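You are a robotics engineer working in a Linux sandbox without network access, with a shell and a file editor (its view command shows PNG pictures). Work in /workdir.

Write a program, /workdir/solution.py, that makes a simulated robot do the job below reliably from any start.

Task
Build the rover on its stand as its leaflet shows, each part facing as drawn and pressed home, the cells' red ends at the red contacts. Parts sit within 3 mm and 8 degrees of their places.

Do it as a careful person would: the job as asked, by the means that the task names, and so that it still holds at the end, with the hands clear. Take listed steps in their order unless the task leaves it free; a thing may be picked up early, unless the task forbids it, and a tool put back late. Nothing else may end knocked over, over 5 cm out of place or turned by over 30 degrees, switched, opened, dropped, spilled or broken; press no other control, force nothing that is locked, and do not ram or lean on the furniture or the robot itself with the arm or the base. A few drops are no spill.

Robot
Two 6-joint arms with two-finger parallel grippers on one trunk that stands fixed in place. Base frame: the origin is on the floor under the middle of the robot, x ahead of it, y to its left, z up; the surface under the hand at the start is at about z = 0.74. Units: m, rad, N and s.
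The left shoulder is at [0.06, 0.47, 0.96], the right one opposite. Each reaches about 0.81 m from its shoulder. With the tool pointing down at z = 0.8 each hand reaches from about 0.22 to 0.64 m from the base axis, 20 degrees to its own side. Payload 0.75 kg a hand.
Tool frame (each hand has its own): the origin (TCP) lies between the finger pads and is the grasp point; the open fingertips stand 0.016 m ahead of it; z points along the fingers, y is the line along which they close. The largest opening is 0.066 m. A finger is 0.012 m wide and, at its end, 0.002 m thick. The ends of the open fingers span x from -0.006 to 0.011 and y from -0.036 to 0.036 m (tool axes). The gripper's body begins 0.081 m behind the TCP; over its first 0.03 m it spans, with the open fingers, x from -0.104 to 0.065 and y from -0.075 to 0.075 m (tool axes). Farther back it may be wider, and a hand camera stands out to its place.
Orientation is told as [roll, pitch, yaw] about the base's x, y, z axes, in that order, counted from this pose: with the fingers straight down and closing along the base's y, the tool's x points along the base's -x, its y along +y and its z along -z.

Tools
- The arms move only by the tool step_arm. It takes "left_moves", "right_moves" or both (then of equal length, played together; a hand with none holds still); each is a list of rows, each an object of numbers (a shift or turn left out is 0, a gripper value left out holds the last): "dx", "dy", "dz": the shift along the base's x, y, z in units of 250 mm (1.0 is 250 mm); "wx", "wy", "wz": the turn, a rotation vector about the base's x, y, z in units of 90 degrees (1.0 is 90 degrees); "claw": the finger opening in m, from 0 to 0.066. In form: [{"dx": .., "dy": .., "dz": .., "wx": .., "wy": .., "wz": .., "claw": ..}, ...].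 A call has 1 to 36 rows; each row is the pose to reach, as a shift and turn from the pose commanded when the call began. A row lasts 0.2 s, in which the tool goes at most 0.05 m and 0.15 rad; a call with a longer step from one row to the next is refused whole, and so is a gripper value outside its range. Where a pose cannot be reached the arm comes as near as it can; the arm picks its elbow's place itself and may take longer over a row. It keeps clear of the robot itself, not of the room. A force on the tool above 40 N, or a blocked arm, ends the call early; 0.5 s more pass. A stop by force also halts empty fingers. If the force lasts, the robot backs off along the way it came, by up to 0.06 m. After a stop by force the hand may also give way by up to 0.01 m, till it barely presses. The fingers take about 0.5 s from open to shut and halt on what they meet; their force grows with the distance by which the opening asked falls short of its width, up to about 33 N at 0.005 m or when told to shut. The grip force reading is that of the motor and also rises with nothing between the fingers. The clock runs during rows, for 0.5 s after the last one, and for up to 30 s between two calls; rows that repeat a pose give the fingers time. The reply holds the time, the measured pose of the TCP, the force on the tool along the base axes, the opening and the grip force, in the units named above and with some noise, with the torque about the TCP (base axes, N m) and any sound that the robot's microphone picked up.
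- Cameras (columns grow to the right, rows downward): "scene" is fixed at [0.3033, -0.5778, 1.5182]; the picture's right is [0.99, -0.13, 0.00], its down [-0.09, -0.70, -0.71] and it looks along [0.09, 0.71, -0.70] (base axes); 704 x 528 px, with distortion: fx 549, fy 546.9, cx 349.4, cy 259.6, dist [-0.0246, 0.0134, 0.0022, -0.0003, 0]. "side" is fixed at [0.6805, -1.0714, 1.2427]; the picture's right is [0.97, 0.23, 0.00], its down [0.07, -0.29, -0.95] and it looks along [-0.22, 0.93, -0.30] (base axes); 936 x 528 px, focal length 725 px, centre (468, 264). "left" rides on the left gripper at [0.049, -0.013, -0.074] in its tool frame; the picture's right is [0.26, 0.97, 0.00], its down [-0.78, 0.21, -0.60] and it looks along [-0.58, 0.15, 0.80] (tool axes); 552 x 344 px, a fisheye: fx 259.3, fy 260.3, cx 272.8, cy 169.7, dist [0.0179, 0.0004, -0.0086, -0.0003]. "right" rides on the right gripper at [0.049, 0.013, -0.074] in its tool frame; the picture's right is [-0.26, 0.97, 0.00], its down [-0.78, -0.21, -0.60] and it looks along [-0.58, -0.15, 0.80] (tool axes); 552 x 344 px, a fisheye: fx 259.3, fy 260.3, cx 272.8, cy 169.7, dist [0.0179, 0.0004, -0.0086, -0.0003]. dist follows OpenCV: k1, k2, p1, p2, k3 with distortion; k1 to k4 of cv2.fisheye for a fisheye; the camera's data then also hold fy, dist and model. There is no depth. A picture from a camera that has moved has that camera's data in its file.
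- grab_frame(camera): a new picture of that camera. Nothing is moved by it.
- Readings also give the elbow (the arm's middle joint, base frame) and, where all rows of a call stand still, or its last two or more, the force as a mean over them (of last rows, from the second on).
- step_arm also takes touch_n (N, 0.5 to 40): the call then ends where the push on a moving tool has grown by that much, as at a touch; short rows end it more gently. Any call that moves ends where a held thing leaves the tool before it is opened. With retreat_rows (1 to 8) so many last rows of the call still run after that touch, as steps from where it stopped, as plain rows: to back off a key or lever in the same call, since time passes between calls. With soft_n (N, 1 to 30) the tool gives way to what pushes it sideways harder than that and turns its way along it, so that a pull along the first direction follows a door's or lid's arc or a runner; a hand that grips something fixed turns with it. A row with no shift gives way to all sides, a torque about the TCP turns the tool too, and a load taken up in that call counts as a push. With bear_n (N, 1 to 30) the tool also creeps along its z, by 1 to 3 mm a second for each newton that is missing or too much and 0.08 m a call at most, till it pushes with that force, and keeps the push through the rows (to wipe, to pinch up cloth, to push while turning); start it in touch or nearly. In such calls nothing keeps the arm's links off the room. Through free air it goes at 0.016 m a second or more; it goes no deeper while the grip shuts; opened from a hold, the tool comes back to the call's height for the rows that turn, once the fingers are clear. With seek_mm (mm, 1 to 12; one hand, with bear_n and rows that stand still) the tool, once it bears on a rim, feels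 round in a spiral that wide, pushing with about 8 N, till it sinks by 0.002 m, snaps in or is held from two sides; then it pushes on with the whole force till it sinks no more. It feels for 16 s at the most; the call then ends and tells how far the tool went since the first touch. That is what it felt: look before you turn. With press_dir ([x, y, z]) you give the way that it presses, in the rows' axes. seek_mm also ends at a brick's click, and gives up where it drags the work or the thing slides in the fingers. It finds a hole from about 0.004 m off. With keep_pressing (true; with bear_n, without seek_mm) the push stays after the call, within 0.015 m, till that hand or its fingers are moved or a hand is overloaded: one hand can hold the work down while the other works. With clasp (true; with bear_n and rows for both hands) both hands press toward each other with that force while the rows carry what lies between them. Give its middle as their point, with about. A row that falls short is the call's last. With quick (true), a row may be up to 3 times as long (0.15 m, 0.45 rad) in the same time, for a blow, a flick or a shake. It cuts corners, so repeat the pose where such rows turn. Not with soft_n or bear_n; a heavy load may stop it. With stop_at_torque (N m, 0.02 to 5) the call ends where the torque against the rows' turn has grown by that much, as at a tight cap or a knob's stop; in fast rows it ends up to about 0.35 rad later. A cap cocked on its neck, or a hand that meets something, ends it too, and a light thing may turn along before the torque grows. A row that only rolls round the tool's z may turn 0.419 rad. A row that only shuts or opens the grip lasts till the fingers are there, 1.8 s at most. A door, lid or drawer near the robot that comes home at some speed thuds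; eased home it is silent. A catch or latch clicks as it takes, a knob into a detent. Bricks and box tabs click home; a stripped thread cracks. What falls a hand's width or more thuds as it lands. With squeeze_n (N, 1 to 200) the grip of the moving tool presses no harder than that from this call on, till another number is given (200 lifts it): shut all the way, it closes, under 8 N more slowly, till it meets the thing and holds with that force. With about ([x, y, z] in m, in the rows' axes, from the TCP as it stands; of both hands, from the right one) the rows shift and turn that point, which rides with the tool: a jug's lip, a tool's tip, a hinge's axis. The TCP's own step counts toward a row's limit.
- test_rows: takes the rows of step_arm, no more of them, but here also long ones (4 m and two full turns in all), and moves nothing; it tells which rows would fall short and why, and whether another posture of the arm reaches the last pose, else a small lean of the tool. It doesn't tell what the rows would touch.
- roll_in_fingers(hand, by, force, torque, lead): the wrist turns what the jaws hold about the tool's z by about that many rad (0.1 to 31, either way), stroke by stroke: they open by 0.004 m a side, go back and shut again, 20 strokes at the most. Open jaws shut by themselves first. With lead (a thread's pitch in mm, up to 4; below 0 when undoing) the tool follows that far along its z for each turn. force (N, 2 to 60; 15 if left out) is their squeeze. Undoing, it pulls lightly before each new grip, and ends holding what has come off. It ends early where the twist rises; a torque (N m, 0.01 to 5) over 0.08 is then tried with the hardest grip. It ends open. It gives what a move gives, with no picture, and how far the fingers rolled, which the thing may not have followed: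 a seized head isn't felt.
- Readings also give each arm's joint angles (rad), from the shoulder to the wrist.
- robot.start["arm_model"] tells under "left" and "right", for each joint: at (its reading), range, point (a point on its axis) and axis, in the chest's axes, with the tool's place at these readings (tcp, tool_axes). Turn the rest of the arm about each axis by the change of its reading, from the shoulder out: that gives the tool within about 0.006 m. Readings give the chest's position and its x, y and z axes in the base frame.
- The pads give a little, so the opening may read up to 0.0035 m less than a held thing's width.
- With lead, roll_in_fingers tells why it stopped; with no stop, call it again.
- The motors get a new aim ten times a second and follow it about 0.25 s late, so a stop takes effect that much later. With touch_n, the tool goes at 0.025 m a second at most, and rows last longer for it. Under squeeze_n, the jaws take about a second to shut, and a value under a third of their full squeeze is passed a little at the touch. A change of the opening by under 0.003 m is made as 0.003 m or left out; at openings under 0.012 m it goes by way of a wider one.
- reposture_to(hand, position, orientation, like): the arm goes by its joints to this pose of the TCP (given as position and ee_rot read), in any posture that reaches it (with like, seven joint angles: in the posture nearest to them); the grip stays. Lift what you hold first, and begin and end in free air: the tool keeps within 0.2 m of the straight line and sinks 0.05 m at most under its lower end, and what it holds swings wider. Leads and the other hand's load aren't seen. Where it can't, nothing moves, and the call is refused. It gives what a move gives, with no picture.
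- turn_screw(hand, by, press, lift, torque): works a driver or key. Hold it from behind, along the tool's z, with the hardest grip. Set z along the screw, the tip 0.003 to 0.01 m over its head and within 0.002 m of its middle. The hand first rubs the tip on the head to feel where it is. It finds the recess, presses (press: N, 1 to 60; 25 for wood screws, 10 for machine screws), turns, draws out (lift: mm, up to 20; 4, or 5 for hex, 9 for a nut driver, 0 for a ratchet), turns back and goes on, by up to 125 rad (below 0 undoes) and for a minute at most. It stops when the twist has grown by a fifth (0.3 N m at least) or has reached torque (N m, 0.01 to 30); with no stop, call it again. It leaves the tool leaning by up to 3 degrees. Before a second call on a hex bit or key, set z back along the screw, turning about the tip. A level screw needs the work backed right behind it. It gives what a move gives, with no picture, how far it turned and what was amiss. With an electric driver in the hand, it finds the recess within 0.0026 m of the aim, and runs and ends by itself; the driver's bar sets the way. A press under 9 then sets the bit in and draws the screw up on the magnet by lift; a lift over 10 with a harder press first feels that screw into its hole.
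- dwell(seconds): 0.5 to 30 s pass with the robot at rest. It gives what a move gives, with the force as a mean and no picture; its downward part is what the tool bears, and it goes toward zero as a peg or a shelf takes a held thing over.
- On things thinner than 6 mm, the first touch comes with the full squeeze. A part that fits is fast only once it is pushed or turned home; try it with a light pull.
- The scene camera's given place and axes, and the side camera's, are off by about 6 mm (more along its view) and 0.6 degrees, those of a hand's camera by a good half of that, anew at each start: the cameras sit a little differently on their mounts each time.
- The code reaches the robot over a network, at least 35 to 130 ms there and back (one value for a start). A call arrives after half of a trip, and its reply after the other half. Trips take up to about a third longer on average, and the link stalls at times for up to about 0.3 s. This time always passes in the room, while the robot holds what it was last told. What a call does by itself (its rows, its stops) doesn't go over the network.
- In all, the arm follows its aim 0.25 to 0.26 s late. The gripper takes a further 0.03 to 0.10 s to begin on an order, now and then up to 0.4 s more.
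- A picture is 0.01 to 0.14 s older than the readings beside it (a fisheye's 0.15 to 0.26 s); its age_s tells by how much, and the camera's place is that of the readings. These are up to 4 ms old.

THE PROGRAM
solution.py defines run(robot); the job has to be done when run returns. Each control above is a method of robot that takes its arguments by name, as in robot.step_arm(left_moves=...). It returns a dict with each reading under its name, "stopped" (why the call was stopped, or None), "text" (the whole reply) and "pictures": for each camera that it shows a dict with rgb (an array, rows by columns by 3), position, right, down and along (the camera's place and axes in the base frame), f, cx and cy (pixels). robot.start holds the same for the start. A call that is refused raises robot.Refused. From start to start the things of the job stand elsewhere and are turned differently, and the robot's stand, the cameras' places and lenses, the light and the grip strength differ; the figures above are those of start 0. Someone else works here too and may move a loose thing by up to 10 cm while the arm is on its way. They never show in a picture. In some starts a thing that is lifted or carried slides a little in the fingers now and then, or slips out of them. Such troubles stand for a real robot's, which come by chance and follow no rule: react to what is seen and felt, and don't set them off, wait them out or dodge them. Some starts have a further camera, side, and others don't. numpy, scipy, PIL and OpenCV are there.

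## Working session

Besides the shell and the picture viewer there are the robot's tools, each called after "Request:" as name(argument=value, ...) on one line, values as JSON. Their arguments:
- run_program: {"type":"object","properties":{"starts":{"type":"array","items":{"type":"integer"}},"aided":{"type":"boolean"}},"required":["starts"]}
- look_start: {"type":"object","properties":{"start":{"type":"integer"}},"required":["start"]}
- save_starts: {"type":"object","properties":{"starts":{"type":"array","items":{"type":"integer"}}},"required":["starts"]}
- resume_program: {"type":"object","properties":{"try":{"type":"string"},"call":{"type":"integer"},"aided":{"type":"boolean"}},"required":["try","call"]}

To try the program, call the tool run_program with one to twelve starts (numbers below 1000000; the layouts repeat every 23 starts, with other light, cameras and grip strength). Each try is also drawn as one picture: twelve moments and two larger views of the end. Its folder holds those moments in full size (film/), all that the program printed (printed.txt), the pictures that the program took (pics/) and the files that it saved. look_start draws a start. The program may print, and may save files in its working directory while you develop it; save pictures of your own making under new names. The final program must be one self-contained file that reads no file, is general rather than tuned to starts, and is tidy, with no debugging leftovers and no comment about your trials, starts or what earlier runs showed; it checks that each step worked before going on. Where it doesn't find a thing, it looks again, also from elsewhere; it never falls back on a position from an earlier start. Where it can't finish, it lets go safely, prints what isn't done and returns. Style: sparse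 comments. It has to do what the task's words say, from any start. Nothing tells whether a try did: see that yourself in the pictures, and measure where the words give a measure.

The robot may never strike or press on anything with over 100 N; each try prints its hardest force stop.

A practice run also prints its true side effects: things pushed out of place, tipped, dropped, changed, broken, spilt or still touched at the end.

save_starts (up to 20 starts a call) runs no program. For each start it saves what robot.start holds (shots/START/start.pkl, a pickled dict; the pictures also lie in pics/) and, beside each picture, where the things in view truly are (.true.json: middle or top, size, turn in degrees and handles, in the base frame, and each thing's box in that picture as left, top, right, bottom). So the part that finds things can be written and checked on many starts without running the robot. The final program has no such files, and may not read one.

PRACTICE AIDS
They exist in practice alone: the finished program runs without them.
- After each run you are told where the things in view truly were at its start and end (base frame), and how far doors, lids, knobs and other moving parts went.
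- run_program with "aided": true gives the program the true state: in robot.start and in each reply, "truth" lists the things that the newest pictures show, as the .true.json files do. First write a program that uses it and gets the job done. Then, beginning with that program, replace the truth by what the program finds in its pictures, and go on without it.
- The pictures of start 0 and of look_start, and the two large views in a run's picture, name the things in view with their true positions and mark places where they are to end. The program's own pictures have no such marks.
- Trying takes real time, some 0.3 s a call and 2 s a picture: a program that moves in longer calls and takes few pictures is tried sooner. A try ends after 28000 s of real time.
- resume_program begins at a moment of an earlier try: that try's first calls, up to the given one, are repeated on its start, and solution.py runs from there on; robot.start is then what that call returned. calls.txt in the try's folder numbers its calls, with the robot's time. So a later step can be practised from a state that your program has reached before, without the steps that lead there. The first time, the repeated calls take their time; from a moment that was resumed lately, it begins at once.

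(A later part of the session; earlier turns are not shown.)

```bash
cd /workdir; sed -n 1,420p src/j_build.py
```

```text
# ---------------------------------------------------------------- handling parts

class OutOfReach(Trouble):
    """No hand can get its fingers round a part."""


STEPS, SETBACKS, FAR, STICKS = 20, 9, 675, ("mast", "bumper")


class Handler(Finder):
    """Picks parts up, regrasps them and sets them down."""

    @staticmethod
    def held(part):
        return part.holder.tool @ part.grip

    @staticmethod
    def close_on(arm, part, seen, G, width, skew=(0, 0)):
        """From the standoff: moves the fingers round a part seen at this pose and shuts them; gives the grip."""
        T = skewed(seen @ G, skew)
        if not arm.glide(T @ pose((0, 0, -15)), 0.3) or arm.creep(T, PAD, T[:3, 2], 7) > 2.5:
            raise Trouble(f"the fingers can't get round the {part.name}")
        error = between(pose(PAD), inv(G) @ inv(seen) @ arm.tool @ pose(PAD)) * (1, 0, 1, 0, 1, 0)
        arm.grip(0, 12 if part.kind.edgewise(G) else 200)
        dbg("closed", part.name, error[[0, 2]], "gap %.1f of %.1f" % (arm.gap, width), arm.reading("grasp_force"))
        if not max(0.9 * width - 2.5, 0.15) < arm.gap < width + 3:
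            raise Trouble(f"the {part.name} isn't between the fingers")
        return inv(G @ nudged(pose(PAD), error) @ pose(-PAD))

    def let_go(self, arm, T):
        """Opens the fingers as far as there is room, leaving their part at pose T, and draws the hand back."""
        part, opening = arm.load, arm.gap + np.array([16, 12, 9, 6.0])
        arm.load = part.holder = None
        roomy = clearance(self.obstacles(part), *hand_at(np.array([arm.tool] * 4), opening, arm.side)) > 1
        part.T = T
        arm.grip(opening[roomy.argmax() if roomy.any() else -1])
        self.withdraw(arm)

    def withdraw(self, arm):
        tool = arm.tool
        ways = [STANDOFF * unit(k * EZ - tool[:3, 2]) for k in (0, 0.4, 1, 3)]
        rooms = [self.room(arm, np.array([arm.joints(shifted(tool, way * k)) for k in (0.25, 0.5, 1)])).min()
                 if np.isfinite(arm.strain(shifted(tool, way)[None])[1][0]) else -np.inf for way in ways]
        arm.glide(shifted(tool, ways[np.argmax(np.minimum(rooms, 1) - np.arange(4) * 0.3)]), 0.2)

    def fetch(self, plan, lift=30 * EZ):
        """Picks a part up from where it was just examined."""
        part = plan.part
        seen, part.T = part.T, shifted(part.T, -self.sunk(part) * EZ)
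        for cost, arm, G, width, skew in plan.picks()[:10]:
            self.park(self.other(arm))
            T, opening = skewed(part.T @ G, skew), width + OPEN + 0.3 * np.abs(skew).sum()
            route = self.route(arm, arm.joints(T @ BACK), opening)
            dbg("pick", part.name, arm.name, "cost %.1f" % cost, skew, width, G[:3, 2], apply(G, PAD), "sunk %.1f" % (seen - part.T)[2, 3], "" if route else "NO ROUTE")
            if route:
                break
        else:
            raise OutOfReach(f"the {part.name} can't be reached")
        try:
            if not arm.follow(route, claw=opening):
                raise Trouble("the arm was stopped on its way")
            seen, score = self.match(part, seen, [self.look(arm, part)], (2, 2, 1), (2, 2, 4))
            if score < FAINTEST:
                raise Trouble(f"the {part.name} isn't where it was seen")
            part.grip = self.close_on(arm, part, seen, G, width, skew)
        except Trouble:
            arm.shunned.append(T)
            arm.grip(opening)
            self.withdraw(arm)
            raise
        arm.load, part.holder, part.width, part.likeness = part, arm, width, score
        arm.glide(shifted(arm.tool, lift), 0.2)
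        try:
            self.check_grip(arm)
        except Missing:
            arm.shunned.append(T)
            raise

    def check_grip(self, arm, witness=None):
        """Looks at how the part sits in the fingers, with the other hand's camera too if that is the witness."""
        part = arm.load
        pictures = [self.look(hand, part) for hand in (witness, arm) if hand]
        pictures, tool = [p for p in pictures[:-1] if p.sighted] + pictures[-1:], arm.tool
        alone, T = len(pictures) == 1, tool @ part.grip
        seen, score = self.match(part, T, pictures, (2, 0.5, 1.5) if alone else 2.5, (2, 6, 2) if alone else (3, 6, 3), tool[:3, :3])
        if score < 0.6 * part.likeness or not alone:
            wider = self.match(part, T, pictures, (6, 1.5, 6), (6, 25, 6), tool[:3, :3])
            seen, score = wider if wider[1] > score + 0.1 else (seen, score)
        dbg("grip" if alone else "watch", part.name, "%.2f" % score, "gap %.1f" % arm.gap, ang(between(part.grip @ pose(part.kind.tip), inv(tool) @ seen @ pose(part.kind.tip))), "BLIND" * bool(witness and alone))
        if arm.gap < 0.6 and (part.width > 3 or score < FAINTEST):
            part.T, self.jolted = T, True
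            arm.load = part.holder = None
            raise Missing(part, "has slipped out")
        if score > 0.1:
            part.grip, part.likeness = inv(tool) @ seen, score if alone else part.likeness

    def carry(self, arm, T):
        """Brings the held part to a pose."""
        self.travel(arm, arm.joints(T @ inv(arm.load.grip)), pace=0.7)
        self.check_grip(arm)

    def hand_over(self, giver, T, G, width):
        part, taker = giver.load, self.other(giver)
        self.carry(giver, T)
        self.travel(taker, taker.joints(self.held(part) @ G @ BACK), width + OPEN)
        seen, score = self.match(part, self.held(part), [self.look(taker, part)], 2, 2)
        try:
            if score < FAINTEST:
                raise Trouble(f"the {taker.name} hand can't make out the {part.name}")
            grip = self.close_on(taker, part, seen, G, width)
        except Trouble:
            taker.grip(width + OPEN)
            taker.glide(taker.tool @ BACK, 0.3)
            raise
        giver.grip(part.width + OPEN)
        giver.load, taker.load = None, part
        part.holder, part.grip, part.width, part.likeness = taker, grip, width, score
        giver.glide(giver.tool @ BACK, 0.2)
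        giver.glide(giver.tool @ BACK)
        self.park(giver)
        self.check_grip(taker)

    def set_down(self, arm, T):
        part = arm.load
        self.carry(arm, shifted(T, 30 * EZ))
        arm.glide(shifted(T, 8 * EZ) @ inv(part.grip), 0.3)
        arm.creep(shifted(T, -1.5 * EZ) @ inv(part.grip), apply(part.grip, part.shape.middle), -EZ)
        self.let_go(arm, self.held(part))

    def put_aside(self, arm):
        plan = Plan(self, arm.load)
        self.park(self.other(arm))
        for flat in (True, False):
            costs, Ts = plan.lay_downs(arm, inv(arm.load.grip), arm.load.width, flat)
            if len(costs):
                return self.set_down(arm, Ts[costs.argmin()])
        raise Trouble(f"no place to leave the {arm.load.name}")

    def forward(self, plan, finish):
        """Finishes a plan with the grasp that holds the part, or has it grasped anew where that is the better way."""
        part = plan.part
        arm, G = part.holder, inv(part.grip)
        direct = plan.ending(arm, G[None], np.array([part.width]), 1.5)[0]
        ways = [(direct.min(), finish, [plan.goals[direct.argmin()]])]
        if direct.min() > RELAY:
            for _ in range(3):
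                ways += [(cost, self.hand_over, rest) for cost, *rest in plan.meetings(arm, G, part.width)[:1]]
                ways += [(cost, self.set_down, rest) for cost, *rest in plan.relays(arm, G, part.width)[:1]]
                if min(way[0] for way in ways) < np.inf:
                    break
                plan.sweep({arm: plan.grasps.costs for arm in self.arms})
        cost, action, arguments = min(ways, key=lambda way: way[0])
        dbg("next", part.name, arm.name, [(getattr(way[1], "__name__", "finish"), round(float(way[0]), 1)) for way in ways])
        if np.isinf(cost):
            return self.put_aside(arm)
        self.park(self.other(arm))
        return action(arm, *arguments)

    def persist(self, name, step, near=(0, 0, 0)):
        """Repeats a step on a loose part until it succeeds, with a little less room to spare after each setback."""
        setbacks, shaken, reason = 0, False, f"the {name} isn't in place"
        for arm in self.arms:
            arm.shunned = []
        for _ in range(STEPS):
            spare, self.leeway = [part for part in self.parts if part.name == name and not part.seat], min(setbacks / 2, 2)
            part = min(spare, key=lambda part: -1 if part.holder else np.inf if part.T is None else length(part.middle - near))
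            if part.T is None:
                self.search(spare)
                continue
            try:
                for arm in self.arms:
                    if arm.load and shaken:
                        self.check_grip(arm)
                    if arm.load not in (None, part):
                        self.put_aside(arm)
                shaken = False
                if step(part):
                    return
            except Missing as trouble:
                dbg("!!", trouble)
                spot, trouble.part.T, reason = trouble.part.middle, None, trouble
                self.survey(spot)
            except Trouble as trouble:
                dbg("!!", trouble)
                setbacks, shaken, reason = setbacks + 1, True, trouble
                if setbacks == SETBACKS:
                    break
        raise Trouble(reason)

    # ------------------------------------------------------------ parts that lie too far away

    def stroke(self, arm, goal):
        """Feels for the mat with the end of the held part and draws it along just above."""
        (start, way), stick = goal, arm.load
        self.carry(arm, shifted(start, 35 * EZ))
        T, feet = start @ inv(stick.grip), apply(start, stick.kind.corners)
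        foot = apply(inv(T), feet[feet[:, 2].argmin()])
        height = min(cast(self.bodies(), corner + EZ, -EZ[None])[0][0] - 1 for corner in feet)
        if not arm.glide(shifted(T, 10 * EZ), 0.3):
            raise Trouble("the arm was stopped on its way")
        arm.creep(shifted(T, -(height + 4) * EZ), foot, -EZ)
        arm.ease(foot, -EZ)
        T = shifted(arm.tool, (height + 1.5) * EZ)
        dbg("stroke", stick.name, arm.name, way, "height %.1f" % apply(arm.tool, foot)[2])
        drawn = arm.glide(T, 0.1) and arm.glide(shifted(T, way + STROKE_GAP * unit(way)), 0.12)
        arm.glide(shifted(arm.tool, 35 * EZ - 5 * unit(way)), 0.2)
        return way if drawn else way / 2

    def raking(self, part):
        """The best plan for pushing a part toward the robot with a long one."""
        plans = [(DETOUR, None)]
        sticks = [other for other in self.parts if other.name in STICKS and other.T is not None and not other.seat and other is not part]
        for stick in [stick for stick in sticks if stick.holder] or sticks:
            with contextlib.suppress(Trouble):
                plan = Raking(self, stick, part)
                plans.append((0 if stick.holder else min((way[0] for way in plan.picks()), default=np.inf), plan))
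        dbg("rake", part.name, part.middle, [(plan and plan.part.name, round(float(cost), 1)) for cost, plan in plans])
        plan = min(plans, key=lambda pair: pair[0])[1]
        if not plan:
            raise Trouble(f"the {part.name} can't be reached")
        return plan

    def rake(self, part):
        def stroke(arm, goal):
            part.T = shifted(part.T, self.stroke(arm, goal))
            return True

        def step(stick):
            if stick.holder:
                return self.forward(plan, stroke)
            self.examine(stick)
            self.fetch(plan)

        for _ in range(3):
            plan = self.raking(part)
            self.persist(plan.part.name, step)
            self.examine(part)
            if self.remoteness(part.middle) < FAR:
                break

    def obtain(self, plan):
        """Picks a part up, or rakes it in where no hand gets to it."""
        try:
            self.fetch(plan)
        except OutOfReach:
            if self.remoteness(plan.part.middle) < FAR and self.leeway < 1.5:
                raise
            self.rake(plan.part)

    def bring_near(self, part):
        if part.holder:
            self.put_aside(part.holder)
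        elif self.remoteness(part.middle) > FAR:
            self.examine(part)
            self.obtain(Plan(self, part))
        return not part.holder and self.remoteness(part.middle) <= FAR and not any(arm.load for arm in self.arms)


# ---------------------------------------------------------------- building

# Steps of push and of the rubbing force across it, in newtons.
FEELING = (6, 0), (7, 1.5), (7, 2.5), (7, 2.5), (8, 3.5)
PRESSING = (13, 0), (19, 0), (24, 0), (28, 0), (28, 2), (28, 3)
HOLDING = 11
FOOTING = (-65.7, 80.3)
RESTS = np.array([(74, 0), (42.6, 7), (42.6, -7), (13.1, 0), (-26.9, 10), (-26.9, -10)])


class Builder(Handler):
    """Sets the parts in and presses them home."""

    def place(self, seat, like, height=0.0):
        return shifted(self.rover @ seat.T @ like, -height * seat.push)

    def touch(self, arm, spots, costs, way, avoid=None):
        """Sets the shut fingertips on the best of these spots; gives the point of the tool that touches."""
        Ts, tips, costs = touches(arm, spots, costs, way, self.obstacles(), avoid)
        for T, tip, cost in zip(Ts[:40:4], tips[::4], costs[::4]):
            route = self.route(arm, arm.joints(shifted(T, -30 * way)), 0)
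            if route and arm.follow(route, claw=0):
                self.look(arm)
                dbg("touch", arm.name, apply(T, tip), T[:3, 2], "cost %.1f" % cost)
                if arm.glide(shifted(T, -8 * way), 0.3):
                    arm.creep(shifted(T, 5 * way), tip, way, 5)
                    return tip
        raise Trouble(f"the {arm.name} hand finds no way to press")

    def lift_off(self, arm, point, way):
        arm.ease(point, way)
        arm.glide(shifted(arm.tool, -30 * way), 0.2)

    def swept(self, arm, seat):
        """Spheres that fill the room which an arm takes as it works at a seat."""
        tools = [shifted(arm.tool, k * seat.push) for k in (-20, 0, seat.depth + 12)]
        centres, radii = self.bulk(arm, np.array([arm.joints(T) for T in tools]))
        return centres.reshape(-1, 3), np.tile(radii, len(tools))

    @contextlib.contextmanager
    def steadied(self, worker, seat):
        """Holds the chassis down with the other hand where a push on this seat could tip it."""
        arm, x, tip = self.other(worker), (self.rover @ seat.T)[0, 3], None
        if not FOOTING[0] < x < FOOTING[1] - 5:
            spots = apply(self.rover, np.c_[RESTS, np.full(len(RESTS), 200)])
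            spots[:, 2] -= [cast(self.bodies(), spot + (0, 2, 0), -EZ[None])[0][0] for spot in spots]
            reach = np.maximum(spots[:, 0] - FOOTING[0] if x < 0 else FOOTING[1] - spots[:, 0], 1)
            try:
                tip = self.touch(arm, spots, (130 / reach) ** 2, -EZ, self.swept(worker, seat))
            except Trouble:
                dbg("no hold")
                if x < FOOTING[0] - 5:
                    raise
        try:
            for _ in range(2 * (tip is not None)):
                arm.bear(HOLDING, tip, -EZ)
            yield
        finally:
            if tip is not None:
                self.lift_off(arm, tip, -EZ)

    def watch(self, arm, seat, eyes):
        """Looks at the held part from a second side too, another one than the last of these eyes."""
        part, helper = arm.load, self.other(arm)
        marks = apply(self.held(part), np.vstack([part.skin[:6], [part.kind.tip] * 3]))
        with contextlib.suppress(Trouble):
            self.go_to_view(helper, marks, 160 + part.shape.radius / 3, elevation=35, but=[part],
                            unlike=[(arm.tool @ arm.mount)[:3, 3]] + eyes[-1:], avoid=self.swept(arm, seat))
            eyes.append((helper.tool @ helper.mount)[:3, 3])
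            dbg("  eyes", length(eyes[-1] - marks.mean(0)), np.degrees(np.arccos(unit(eyes[-1] - marks.mean(0)) @ unit((arm.tool @ arm.mount)[:3, 3] - marks.mean(0)))))
        self.check_grip(arm, helper)

    def line_up(self, arm, seat, like, eyes):
        """Holds the part just off its socket."""
        part = arm.load
        for again in (False, True, True):
            if not arm.glide(self.place(seat, like, seat.depth + 10) @ inv(part.grip), 0.2):
                raise Trouble("the arm was stopped on its way")
            grip = part.grip
            if again:
                self.check_grip(arm, self.other(arm))
            else:
                self.watch(arm, seat, eyes)
            if (np.array(part.kind.gap(grip, part.grip)) < (2.5, 2.5 * DEG)).all():
                return

    def drive(self, arm, seat, goal):
        """Feels for the socket and, once the part stands in it, presses it in."""
        part, snaps, way = arm.load, self.link.snaps, seat.push
        point, target = apply(part.grip, part.kind.tip), apply(goal, part.kind.tip)

        def errors():
            error = target - apply(arm.tool, point)
            dbg("  feel", -error, "push %.1f" % arm.push(way), arm.force)
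            return error @ way, error - (error @ way) * way

        arm.creep(goal @ inv(part.grip), point, way, seat.depth)
        left, aside = errors()
        for force, rub in FEELING:
            if left > seat.inside and length(aside) < 5 and self.link.snaps == snaps:
                arm.bear(force, point, way, rub, unit(aside) * np.clip(1.5 * length(aside) - 0.8, 0, 2.5))
                left, aside = errors()
        if left < seat.inside + 1.4 and length(aside) < 3.5:
            self.press(arm, point, way, left, snaps)
        arm.ease(point, way)

    def press(self, arm, point, way, travel, snaps):
        """Pushes ever harder until a part has snapped home since that count, or gives way where it shouldn't."""
        begin, self.jolted = apply(arm.tool, point), True
        for force, rub in PRESSING:
            moved = apply(arm.tool, point) - begin
            if self.link.snaps > snaps or length(np.cross(moved, way)) > 5 or moved @ way > travel + 3 + 0.2 * arm.push(way):
                break
            arm.bear(force, point, way, rub)
            dbg("  press", apply(arm.tool, point) - begin, "push %.1f" % arm.push(way), arm.force, self.link.snaps - snaps)

    def perched(self, part, seat, T):
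        """Whether a part at pose T stands in its socket."""
        goal = self.place(seat, pose())
        error = apply(T, part.kind.tip) - apply(goal, part.kind.tip)
        return (part.kind.gap(T, goal)[1] < 8 * DEG and length(np.cross(error, seat.push)) < 2.2
                and -3 < -error @ seat.push < seat.inside + 0.5)

    def settle(self, part, seat):
        part.seat, part.T = seat, self.place(seat, pose())

    def insert(self, seat, arm, like):
        """Sets the held part in its socket and lets go once it has snapped home or stands there safely."""
        part, snaps, eyes = arm.load, self.link.snaps, []
        part.pressed = 0
        self.carry(arm, self.place(seat, like, seat.depth + 25))
        for attempt in range(3):
            self.line_up(arm, seat, like, eyes)
            dbg("peck", part.name, attempt)
            try:
                with self.steadied(arm, seat):
                    self.drive(arm, seat, shifted(self.place(seat, like), 0.5 * attempt * unit(np.cross(seat.push, RANDOM.normal(size=3)))))
            except Trouble as trouble:
                dbg("!", trouble)
                arm.ease(PAD, seat.push)
            if self.link.snaps == snaps:
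                self.watch(arm, seat, eyes)
                dbg("unsnapped", part.name, ang(between(self.place(seat, like) @ pose(part.kind.tip), self.held(part) @ pose(part.kind.tip))))
            if self.link.snaps > snaps or self.perched(part, seat, self.held(part)):
                self.let_go(arm, self.held(part))
                if self.link.snaps > snaps:
                    self.settle(part, seat)
                self.look(arm)
                dbg_after(self, arm, part, seat, like)
                return
            arm.glide(shifted(arm.tool, -(seat.depth + 5) * seat.push), 0.1)
        arm.shunned.append(self.place(seat, like) @ inv(part.grip))
        raise Trouble(f"the {part.name} doesn't go in")

    def press_home(self, part, seat):
        """Presses a part that stands in its socket home with the fingertips."""
        goal, snaps = self.place(seat, pose()), self.link.snaps
        height = (apply(goal, part.kind.tip) - apply(part.T, part.kind.tip)) @ seat.push
        spots, costs = apply(goal, seat.tops) - height * seat.push, np.zeros(len(seat.tops))
        arm = min(self.arms, key=lambda arm: touches(arm, spots, costs, seat.push, self.obstacles())[2].min(initial=99))
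```

```bash
cd /workdir; sed -n 420,480p src/j_build.py; cat src/i_plan.py; cat t_dev.py
```

```text
        arm = min(self.arms, key=lambda arm: touches(arm, spots, costs, seat.push, self.obstacles())[2].min(initial=99))
        self.park(self.other(arm))
        part.pressed += 1
        tip = self.touch(arm, spots, costs, seat.push)
        arm.shunned.append(arm.tool)
        try:
            with self.steadied(arm, seat):
                self.press(arm, tip, seat.push, max(height, 0) + 1, snaps)
        finally:
            self.lift_off(arm, tip, seat.push)
            if self.link.snaps > snaps:
                self.settle(part, seat)
        self.look(arm)
        dbg("pressed home", part.name, bool(part.seat), "%.1f" % height)

    def advance(self, seat, part):
        """Takes a part one step toward its seat; True once it is home."""
        if part.holder:
            self.forward(Seating(self, part, seat), functools.partial(self.insert, seat))
            return bool(part.seat)
        self.examine(part)
        shift, turn = part.kind.gap(part.T, self.place(seat, pose()))
        dbg("lies", part.name, "%.1f %.1f" % (shift, turn / DEG), part.pressed)
        if not self.perched(part, seat, part.T):
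            self.obtain(Seating(self, part, seat))
        elif part.pressed < 2:
            self.press_home(part, seat)
        elif shift < 2 and turn < 4 * DEG:
            self.settle(part, seat)
        else:
            self.fetch(Seating(self, part, seat), -(seat.depth + 12) * seat.push)
        return bool(part.seat)

    def fill(self, seat):
        if seat is SEATS[0] or seat.name == "bumper":
            # Only the bumper can rake the mast in, so the mast comes near while the bumper is still loose.
            with contextlib.suppress(Trouble):
                self.persist("mast", self.bring_near)
        self.persist(seat.name, functools.partial(self.advance, seat), seat.T[:3, 3])

    def finish(self):
        """Lays down whatever is still held and takes the hands away."""
        for arm in sorted(self.arms, key=lambda arm: bool(arm.load)):
            with contextlib.suppress(Trouble):
                if arm.load:
                    self.put_aside(arm)
            with contextlib.suppress(Trouble):
                self.park(arm)


def run(robot):
    builder = Builder(robot, [Part(seat.name) for seat in SEATS])
    try:
        builder.survey(pictures=builder.set_up())
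        for seat in SEATS:
            builder.fill(seat)
    except Trouble as trouble:
        print(f"Not finished: {trouble}. Not in place:", ", ".join(part.name for part in builder.parts if not part.seat))
    builder.finish()


# ---------------------------------------------------------------- planning

HANDOVER, RELAY, DETOUR, SKEW = 6.0, 5.0, 25.0, 0.14
SKEWS = [(0, 0)], [(15, 0), (-15, 0), (0, 12), (0, -12)], [(a, b) for a in (-24, 0, 24) for b in (-18, 0, 18) if a or b]
OPEN, RELEASE, STANDOFF, STROKE_GAP, PLATE = 9.0, 4.0, 35.0, 9.0, 4.5
BACK = pose((0, 0, -STANDOFF))


def hardship(arm, Ts, widths, opening, obstacles, also=(), slack=0.0):
    """How awkward and how tight each tool pose is; inf where it, or it shifted in these ways, can't be taken."""
    shape = Ts.shape[:-2]
    Ts, widths = Ts.reshape(-1, 4, 4), np.broadcast_to(widths, shape).ravel()
    index = np.flatnonzero(Ts[:, 2, 3] - 110 * Ts[:, 2, 2] > 25)
    cost, q = np.full(len(Ts), np.inf), np.zeros((len(Ts), 6))
    q[index], cost[index] = arm.strain(Ts[index])
    for shift in also:
        index = np.flatnonzero(np.isfinite(cost))
        cost[index] += 0.2 * arm.strain(poses(Ts[index, :3, 3] + shift, Ts[index, :3, :3]))[1]
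    for T in arm.shunned:
        cost += 3 * np.exp(-(length(Ts[:, :3, 3] - T[:3, 3]) / 25) ** 2 - 2 * ((Ts[:, :3, :3] - T[:3, :3]) ** 2).sum((1, 2)))
    room = np.full(len(Ts), 5.0)
    for extra in (None, *{opening, 0}):
        index = np.flatnonzero(np.isfinite(cost) & (room > 0))
        for k in np.array_split(index, len(index) // 3000 + 1):
            spheres = arm.limb(q[k]) if extra is None else hand_at(Ts[k], widths[k] + extra, arm.side)
            room[k] = np.minimum(room[k], clearance(obstacles, *spheres, 5) + slack)
    return (cost + tightness(room)).reshape(shape)


def skewed(Ts, skew):
    """Tool poses turned about their pads, by angles about the vertical and about the level line across the jaws."""
    R = about(2, np.full(Ts.shape[:-2], skew[0] * DEG))
    if skew[1]:
        across = unit(np.cross(Ts[..., :3, 1], EZ)).reshape(-1, 3)
        R = R @ Rotation.from_rotvec(across * skew[1] * DEG).as_matrix().reshape(R.shape)
    R = R @ Ts[..., :3, :3]
    return poses(Ts[..., :3, :3] @ PAD + Ts[..., :3, 3] - R @ PAD, R)


def touches(arm, spots, costs, way, obstacles, avoid=None):
    """Tool poses that press the shut fingertips on one of the spots, the points that touch and the costs; best first."""
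    R = np.array([swing(EZ, d) for d in sphere_points(400) if d @ way > 0.4])[:, None] @ about(2, np.arange(12) * np.pi / 6)
    R = np.tile(R.reshape(-1, 3, 3), (len(spots), 1, 1))
    spots, costs = (np.repeat(x, len(R) // len(x), 0) for x in (spots, costs))
    tips = (1.8, 0, 16) + (4.9, 2.1, 0) * np.clip(6 * way @ R, -1, 1)
    Ts = poses(spots - (R @ tips[..., None])[..., 0], R)
    costs = costs + (np.arccos(np.clip(R[..., 2] @ way, -1, 1)) / (45 * DEG)) ** 2
    costs += hardship(arm, poses(Ts[:, :3, 3] - 3 * way, R), 0.0, 0, obstacles, [-30 * way, 25 * way])
    some = np.flatnonzero(np.isfinite(costs))
    if avoid and len(some):
        room = np.minimum(*(sphere_gap(*spheres, *avoid) for spheres in (hand_at(Ts[some], 0.0, arm.side), arm.limb(arm.strain(Ts[some])[0]))))
        costs[some] += 3 * tightness((room - 15) / 25 + 0.2)
    some = np.argsort(costs)[:np.isfinite(costs).sum()]
    return Ts[some], tips[some], costs[some]


class Plan:
    """What each grasp of a part costs each arm on the way to its goal, regrasps included.

    The goal is one of several poses of the part; in this plain plan, any place on the mat."""

    def __init__(self, bench, part):
        self.bench, self.part, self.kind, self.grasps, self.sweeps = bench, part, part.kind, part.kind.grasps, 0
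        self.values = {arm: self.ending(arm, self.grasps.Ts, self.grasps.widths).min(1) for arm in bench.arms}

    def ending(self, arm, Gs, widths, slack=0.0):
        """The cost of bringing the part to each of its goals with each grasp."""
        return np.minimum(lying_cost(self.kind, Gs, widths), RELAY)[:, None]

    def things(self, *but):
        return [body for body in self.bench.obstacles(self.part, *but) if body[0] is not BENCH]

    def worth(self, arm):
        return self.values[arm] + self.grasps.costs

    def takers(self, arm, G, width):
        """Grasps with which the other arm could take the part over: costs, indices and poses in the part's frame."""
        taker, grasps, symmetries = self.bench.other(arm), self.grasps, self.kind.symmetries
        index = grasps.best(self.worth(taker), 600 // len(symmetries))
        index = np.union1d(index, np.argsort(self.worth(taker))[:600 // len(symmetries)])
        Gs, index = (symmetries @ grasps.Ts[index, None]).reshape(-1, 4, 4), index.repeat(len(symmetries))
        facing = Gs[:, :3, 2] @ G[:3, 2]
        cost = HANDOVER + self.worth(taker)[index] + 1.5 * (1 + facing) ** 2
        keep = np.flatnonzero(np.isfinite(cost) & (facing < 0.3) & ~self.kind.edgewise(Gs))
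        keep = keep[np.argsort(cost[keep])[:450]]
        mine, sizes = hand_at(np.array([G, G]), np.array([width - 2, width + RELEASE]), arm.side)
        room = sphere_gap(*hand_at(Gs[keep], grasps.widths[index[keep]] + OPEN / 2, taker.side), mine.reshape(-1, 3), np.tile(sizes, 2) + 2)
        cost = cost[keep] + tightness(room / 3)
        order = np.argsort(cost)[:np.isfinite(cost).sum()]
        return cost[order], index[keep[order]], Gs[keep[order]]

    def lying_value(self):
        return RELAY + min((self.worth(arm) + self.grasps.laying).min() for arm in self.values)

    def sweep(self, favourites):
        """Allows for one more regrasp."""
        lying, updates = self.lying_value(), {}
        for arm, values in self.values.items():
            updates[arm] = np.minimum(values, lying + self.grasps.laying)
            spread = self.grasps.best(self.grasps.costs + self.grasps.laying, 24)
            for k in np.union1d(self.grasps.best(favourites[arm], 24), spread):
                if updates[arm][k] > HANDOVER + self.worth(self.bench.other(arm)).min():
                    updates[arm][k] = self.takers(arm, self.grasps.Ts[k], self.grasps.widths[k])[0].min(initial=updates[arm][k])
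        self.values, self.sweeps = updates, self.sweeps + 1

    def reaching(self, arm, Ts, widths, opening):
        """What it costs to bring the open fingers from the standoff to each tool pose."""
        obstacles, widths = self.bench.obstacles(self.part), np.broadcast_to(widths, Ts.shape[:-2])
        cost = hardship(arm, Ts, widths, opening, obstacles, [25 * EZ], self.bench.leeway)
        for share in (1, 0.4):
            ok = np.isfinite(cost)
            cost[ok] += 0.2 * hardship(arm, Ts[ok] @ pose(share * BACK[:3, 3]), widths[ok] + opening, 0, obstacles, (), self.bench.leeway)
        return cost

    def picking(self, arm, T, index, skew=(0, 0)):
        """What it costs to take the part from pose T with these grasps, in each of its like poses."""
        Ts = skewed(T @ self.kind.symmetries @ self.grasps.Ts[index, None], skew)
        cost = self.reaching(arm, Ts, self.grasps.widths[index, None], OPEN + 0.3 * np.abs(skew).sum())
        return cost + 1 + Ts[..., 2, 2] + SKEW * np.abs(skew) @ (1, 1.5)

    def hidden(self, arm, T):
        """The share of the part that the hand's camera can't see from the standoff of a tool pose."""
        eye = (T @ BACK @ arm.mount)[:3, 3]
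        sight = apply(self.part.T, self.kind.skin) - eye
        return np.mean(cast(self.bench.bodies(self.part), eye, unit(sight))[0] < length(sight) - 3)

    def picks(self):
        """The ways to pick the part up, best first: cost, arm, grasp, its width and its skew."""
        everything, found = np.arange(len(self.grasps.Ts)), []
        for skews in SKEWS:
            if min((cost.min() for *_, cost in found), default=np.inf) > 3:
                found += [(arm, skew, self.picking(arm, self.part.T, everything, skew)) for arm in self.values for skew in skews]
        favourites = {arm: np.min([cost.min(1) for other, _, cost in found if other is arm], 0) + self.grasps.costs for arm in self.values}
        least = min(favourites[arm].min() for arm in self.values) + min(self.worth(arm).min() for arm in self.values)
        while self.sweeps < 3 and min((favourites[arm] + self.values[arm]).min() for arm in self.values) > least + RELAY * (self.sweeps + 1) + 3 * self.sweeps:
            self.sweep(favourites)
        ways = []
        for arm, skew, cost in found:
            # A grasp with no known way onward still gets the part out to where it can be laid down.
            total = cost + np.minimum(self.worth(arm), self.grasps.costs + DETOUR)[:, None]
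            for k in self.grasps.best(total.min(1), 12):
                for like in np.argsort(total[k])[:np.isfinite(total[k]).sum()][:7:3]:
                    ways.append((total[k, like], arm, self.kind.symmetries[like] @ self.grasps.Ts[k], self.grasps.widths[k], skew))
        ways = [(cost + 8 * self.hidden(arm, skewed(self.part.T @ G, skew)) ** 2, arm, G, width, skew)
                for cost, arm, G, width, skew in sorted(ways, key=lambda way: way[0])[:60]]
        return sorted(ways, key=lambda way: way[0])

    def meetings(self, arm, G, width):
        """Poses of the part in the air at which the other arm can take it, with that arm's grasp; best first."""
        taker, obstacles, found = self.bench.other(arm), self.bench.obstacles(self.part), []
        costs, index, Gs = self.takers(arm, G, width)
        middle = (arm.chain.shoulder + taker.chain.shoulder) / 2 * (1, 1, 0)
        Ts = poses(middle + RANDOM.uniform((230, -200, 70), (380, 200, 260), (6000, 3)), Rotation.random(6000, random_state=RANDOM).as_matrix())
        Ts = Ts @ pose(-apply(G, PAD))
        own = arm.strain(Ts @ G)[1] + (Ts @ G)[:, 2, 3] / 200
        Ts, own = Ts[np.isfinite(own)], own[np.isfinite(own)]
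        for k in np.sort(np.unique(self.grasps.family[index], return_index=True)[1])[:6]:
            wide = self.grasps.widths[index[k]]
            cost = costs[k] + own + taker.strain(Ts @ Gs[k])[1] + taker.strain(Ts @ Gs[k] @ BACK)[1]
            some = np.argsort(cost)[:min(60, np.isfinite(cost).sum())]
            for hand, grasp, gap in ((arm, G, width), (taker, Gs[k], wide)):
                centres, radii = hand_at(Ts[some] @ grasp, gap + OPEN, hand.side)
                cost[some] += tightness(clearance(obstacles, centres, radii + 25) / 10) + hardship(hand, Ts[some] @ grasp @ BACK, gap, OPEN, obstacles)
            found += [(cost[j], Ts[j], Gs[k], wide) for j in some if np.isfinite(cost[j])]
        return sorted(found, key=lambda way: way[0])

    def lay_downs(self, arm, G, width, flat=True):
        """Costs of leaving the part on a free spot of the mat, on its safe side or on any, and these poses."""
        kind, spots = self.kind, RANDOM.uniform((-165, -360, 0), (250, 360, 0), (900, 3))
        spots = spots[clearance(self.things(), spots[:, None] + 5 * EZ, np.ones(1), 80) > self.part.shape.radius + 8]
        spots = spots[RANDOM.integers(len(spots), size=3000)]
        if flat:
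            Ts = poses(spots, about(2, RANDOM.uniform(0, 2 * np.pi, len(spots)))) @ kind.lying
            Ts = Ts @ kind.symmetries[RANDOM.integers(len(kind.symmetries), size=len(Ts))]
        else:
            Ts = kind.laid(Rotation.random(len(spots), random_state=RANDOM).as_matrix(), spots)
        lifts = RANDOM.choice((0, 2.5), len(Ts))
        cost = lifts / 2 + self.reaching(arm, poses(Ts[:, :3, 3] + np.outer(lifts, EZ), Ts[:, :3, :3]) @ G, width, OPEN)
        cost += np.maximum(np.abs(spots[:, :2] - (20, 0)) - (140, 290), 0).sum(1) / 30 + np.maximum(self.bench.remoteness(spots) - 570, 0) / 30
        cost += (not flat) * (Ts[:, 2, :3] @ kind.centre + Ts[:, 2, 3]) / 3
        return cost[np.isfinite(cost)][:300], Ts[np.isfinite(cost)][:300]

    def relays(self, arm, G, width):
        """Poses on the mat in which to leave the part for a better grasp, with their costs; best first."""
        cost, Ts = self.lay_downs(arm, G, width)
        onward = np.full(len(Ts), np.inf)
        for taker in self.values:
            index = self.grasps.best(self.worth(taker) + self.grasps.laying, 12)
            tools = Ts[:, None, None] @ self.kind.symmetries @ self.grasps.Ts[index, None]
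            rough = taker.strain(tools)[1] + 2 * (1 + tools[..., 2, 2]) + np.where(tools[..., 2, 2] < -0.6, 0, np.inf)
            rough = (rough.min(2) + self.worth(taker)[index]).min(1, initial=np.inf)
            for j in np.argsort(cost + rough)[:min(12, np.isfinite(rough).sum())]:
                onward[j] = min(onward[j], (self.picking(taker, Ts[j], index).min(1) + self.worth(taker)[index]).min())
        cost = RELAY + cost + onward
        return [(cost[j], Ts[j]) for j in np.argsort(cost)[:np.isfinite(cost).sum()]]


class Seating(Plan):
    """The goals are the part's like poses in its seat."""

    def __init__(self, bench, part, seat):
        self.seat, self.goals = seat, part.kind.symmetries
        super().__init__(bench, part)

    def ending(self, arm, Gs, widths, slack=0.0):
        seat, goal = self.seat, self.bench.rover @ self.seat.T
        Ts = goal @ self.goals @ Gs[:, None]
        reach = Ts[..., :3, :3] @ PAD + Ts[..., :3, 3] - apply(goal, self.kind.tip)
        moment, lean = np.cross(reach, seat.push), np.arccos(np.clip(Ts[..., :3, 2] @ seat.push, -1, 1))
        cost = (0.1 * np.abs((moment * Ts[..., :3, 1]).sum(-1)) + 0.04 * length(moment) + (lean / (48 * DEG)) ** 2
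                + 0.03 * np.maximum(np.abs(reach @ seat.push) - 30, 0))
        shifts = [-(seat.depth + 25) * seat.push, (10 - 15 * seat.push[2]) * seat.push]
        return cost + hardship(arm, Ts, widths[:, None], RELEASE, self.bench.obstacles(self.part), shifts, slack + self.bench.leeway / 2)


class Raking(Plan):
    """The goals are strokes in which a long part, stood on end, pushes another one to where it is easier to take."""

    def __init__(self, bench, stick, part):
        self.bench, self.part, self.goals, self.costs = bench, stick, [], []
        things = self.things(part)
        ways = [distance * rot(angle * DEG * EZ)[:, 0] for angle in range(0, 360, 15) for distance in (40, 70, 100, 130)]
        for cost, way in sorted(((self.pushing(part, things, way), way) for way in ways), key=lambda pair: pair[0]):
            if cost < np.inf and len(self.goals) < 80 and all(length(way - other) > 40 for _, other in self.goals):
                for extra, T in self.stances(part, things, way):
                    self.goals.append((T, way))
                    self.costs.append(cost + extra)
        if not self.goals:
            raise Trouble(f"the {part.name} can't be raked in")
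        super().__init__(bench, stick)

    def pushing(self, part, things, way):
        """What it costs to have a part pushed this way: less where it ends near the robot and far from other things."""
        skin, end = apply(part.T, part.skin) - self.bench.sunk(part) * EZ, part.middle + way
        shifts = [way + 45 * EZ] + [share * way + 2.5 * EZ for share in np.linspace(1, 15 / length(way), 10)]
        room, remoteness = clearance(things, skin + np.array(shifts)[:, None], np.ones(len(skin)), 40), self.bench.remoteness(end)
        if room.min() < 0 or (np.abs(end[:2] - (50, 0)) > (220, 390)).any() or remoteness > max(self.bench.remoteness(part.middle) - 15, 620):
            return np.inf
        return max(remoteness - 600, 0) / 12 + 60 / (room[:2].min() + 5) + length(way) / 100

    def stances(self, part, things, way):
        """Costs and poses of the stick behind a part from which it is free to go that way."""
        shape, heading = self.part.shape, swing(EX, unit(way + 0.01 * EY))
        skin, centre = apply(part.T, part.skin) - self.bench.sunk(part) * EZ, apply(part.T, part.kind.centre) * (1, 1, 0)
        behind, axis = ((centre - skin) @ unit(way)).max() + STROKE_GAP, np.eye(3)[shape.half.argmax()]
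        path = np.linspace(0, 1, 10)[:, None, None] * (way + STROKE_GAP * unit(way)) + 4 * EZ
        for foot, spin, tilt in itertools.product((-axis, axis), range(4), (0, 25)):
            R = rot(-tilt * DEG * EY) @ heading @ rot(spin * np.pi / 2 * EZ) @ swing(foot, -EZ)
            points = shape.points @ R.T
            sole = points[points[:, 2] < points[:, 2].min() + 8] @ heading
            toe = heading @ (sole[:, 0].max() + behind, (sole[:, 1].min() + sole[:, 1].max()) / 2, sole[:, 2].min())
            for floor in (0, PLATE)[:1 + (skin[:, 2].max() > 2 * PLATE + 1)]:
                T = pose(centre + floor * EZ - toe, R)
                if clearance(things, apply(T, self.part.skin) + path, np.ones(len(self.part.skin)), 8).min() > 3:
                    yield 15 / np.ptp(sole[:, 1]) + tilt / 25 + floor / 3, T
                    break

    def ending(self, arm, Gs, widths, slack=0.0):
        starts, ways = map(np.array, zip(*self.goals))
        cost = np.tile(self.costs, (len(Gs), 1))
        for share in (0, 1.1, 0.5):
            g, k = np.nonzero(np.isfinite(cost))
            Ts = poses(starts[k, :3, 3] + share * ways[k], starts[k, :3, :3]) @ Gs[g]
            cost[g, k] += hardship(arm, Ts, widths[g], 0, self.bench.obstacles(self.part), [35 * EZ], slack - 3) / 2
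        return cost
import pickle, time, re, traceback, os, resource
np.set_printoptions(precision=1, suppress=True, linewidth=250)
DEV = dict(b=None, lines=[], pics=[], matches=[], calls=[], shots=[], truth={}, failed=[])
def ang(step): return np.array(step) * [1, 1, 1, 57.3, 57.3, 57.3]
def extra(r):
    return " | ".join(l for l in r["text"].split("\n") if not re.match(r"(t|left_[a-z_ ]+|right_[a-z_ ]+|chest [a-z]+|.* joints allow a turn.*|stops so far):", l))[:300]
def dbg(*a):
    b = DEV["b"]
    if a[0] == "after": a += ("rss", resource.getrusage(0).ru_maxrss // 1000)
    line = "%4.0f c%d p%d " % (b.link.reply["t"], len(DEV["calls"]), len(DEV["pics"]) - 1) + " ".join(str(x) for x in a)
    open("dbg.txt", "a").write(line + "\n")
def dbg_match(part, T, found, pictures, outlines, score):
    ims = []
    for picture, outline in zip(pictures, outlines):
        X = apply(found, part.shape.middle); c = picture.project(X)[0]; r = 1.25 * part.shape.radius * picture.focal[0] / length(X - picture.T[:3, 3]) + 12; k = 260 / (2 * r)
        M = np.array([[k, 0, 130 - k * c[0]], [0, k, 130 - k * c[1]]]); im = cv2.warpAffine((255 * (picture.rgb / 255.) ** .65).astype(np.uint8), M, (260, 260), flags=cv2.INTER_CUBIC)
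        for uv, a in list(zip(outline.pixels @ M[:, :2].T + M[:, 2], outline.weights)): cv2.circle(im, tuple((uv * 16).astype(int)), 10, (0, 255, 0) if a > .4 else (255, 0, 255), -1, cv2.LINE_AA, 4)
        text = "p%d %s %.2f w%.2f" % (len(DEV["pics"]) - 1, part.name, score, outline.weights.mean() if len(outline.weights) else 0)
        cv2.putText(im, text, (3, 14), 0, .42, (0, 0, 0), 3); cv2.putText(im, text, (3, 14), 0, .42, (255, 255, 0), 1); ims.append(im)
    os.makedirs("m", exist_ok=True); cv2.imwrite("m/%03d_%03d.jpg" % (len(DEV["pics"]) - 1, len(DEV["matches"])), np.hstack(ims)[..., ::-1])
    DEV["matches"].append(dict(pic=len(DEV["pics"]) - 1, name=part.name, prior=T, found=found, score=score, cam=[p.T for p in pictures], grey=[p.grey for p in pictures], w=[o.weights.mean() if len(o.weights) else 0 for o in outlines]))
def dbg_after(b, arm, part, seat, like):
    pictures = [p for p in (b.look(hand, part) for hand in b.arms) if p.sighted]
    if pictures:
        seen, score = b.match(part, part.T, pictures, 2, 3); goal = b.place(seat, pose())
        dbg("after", part.name, bool(part.seat), len(pictures), "%.2f" % score, apply(seen, part.kind.tip) - apply(goal, part.kind.tip), "%.1f" % (part.kind.gap(seen, goal)[1] / DEG), "w", np.array(DEV["matches"][-1]["w"]) * 10)
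class TimeUp(Exception): pass
_fill = Builder.fill
def _go_on(self, seat):
    try: _fill(self, seat)
    except Trouble as trouble:
        dbg("GAVE UP", seat.name, trouble); DEV["failed"].append(seat.name); self.finish()
        spare = [p for p in self.parts if p.name == seat.name and not p.seat]
        part = min(spare, key=lambda p: -1 if p.holder else np.inf if p.T is None else length(p.middle - seat.T[:3, 3])); part.seat = "abandoned"
        if part.holder: part.holder.grip(66); part.holder.load = part.holder = None; part.T = None
        if part.T is None: part.T = pose((0, 0, -500))
        if seat.name == "computer": raise
Builder.fill = _go_on
def dbg_step(arm, left, aside, turn, way):
    b = DEV["b"]
    open("steps.txt", "a").write("%4.0f c%d %s left %.1f aside %s turn %s push %.1f F %s lag %s\n" % (b.link.reply["t"], len(DEV["calls"]), arm.name, left, aside, turn * 57.3, arm.push(way), arm.force, arm.lag * 1e3))
def dbg_sight(arm, b, T, outline, doubt):
    open("sight.txt", "a").write("%4.0f p%d %s doubt %.1f jolted %d step %s n %.0f w %.2f\n" % (b.link.reply["t"], len(DEV["pics"]) - 1, arm.name, doubt, b.jolted, ang(between(b.rover, T)), outline.weights.sum(), outline.weights.mean() if len(outline.weights) else 0))
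class Spy:
    def __init__(s, robot): s.r, s.start, s.Refused = robot, robot.start, robot.Refused
    def step_arm(s, **k):
        r = s.r.step_arm(**k); DEV["calls"].append((k, {a: v for a, v in r.items() if a not in ("pictures", "truth")})); DEV["shots"].append([a.aim for a in DEV["b"].arms])
        if r["t"] > 2700: raise TimeUp()
        if r["stopped"] or re.search("heard|reach|crack|clear|short", extra(r)): dbg("  ~", r["stopped"], extra(r))
        return r
    def grab_frame(s, camera):
        r = s.r.grab_frame(camera=camera); b = DEV["b"]; DEV["calls"].append((camera, None)); d = r["pictures"][camera]
        DEV["pics"].append(dict(cam=camera, data={k: v for k, v in d.items() if k != "rgb"}, jpg=cv2.imencode(".png", d["rgb"])[1], truth=r.get("truth"), q=[a.q for a in b.arms], gap=[a.gap for a in b.arms], tool=[a.tool for a in b.arms],
                                mount=[a.mount for a in b.arms], scene=b.scene_camera, rover=b.rover, easel=[T for _, T in b.easel], parts=[(p.name, p.T, p.holder and p.holder.name, p.grip, bool(p.seat)) for p in b.parts]))
        return r
_run, _init = run, Bench.__init__
def _spy_init(self, robot, parts):
    DEV["b"] = self; _init(self, robot, parts)
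Bench.__init__ = _spy_init
def run(robot):
    t0 = time.process_time()
    try: _run(Spy(robot))
    except Exception: print(traceback.format_exc()[-900:])
    b = DEV["b"]
    print("t %.0f cpu %.0f pics %d calls %d seated %d" % (b.link.reply["t"], time.process_time() - t0, len(DEV["pics"]), len(DEV["calls"]), sum(isinstance(p.seat, Seat) for p in b.parts)), DEV["failed"], "rss", resource.getrusage(0).ru_maxrss // 1000)
    pickle.dump(dict(aims=DEV["shots"], pics=DEV["pics"], matches=DEV["matches"], calls=DEV["calls"], arms=[dict(mount=a.mount, shoulder=a.chain.shoulder, heading=a.chain.heading, sightings=a.calibration.sightings) for a in b.arms]), open("log.pkl", "wb"))
```

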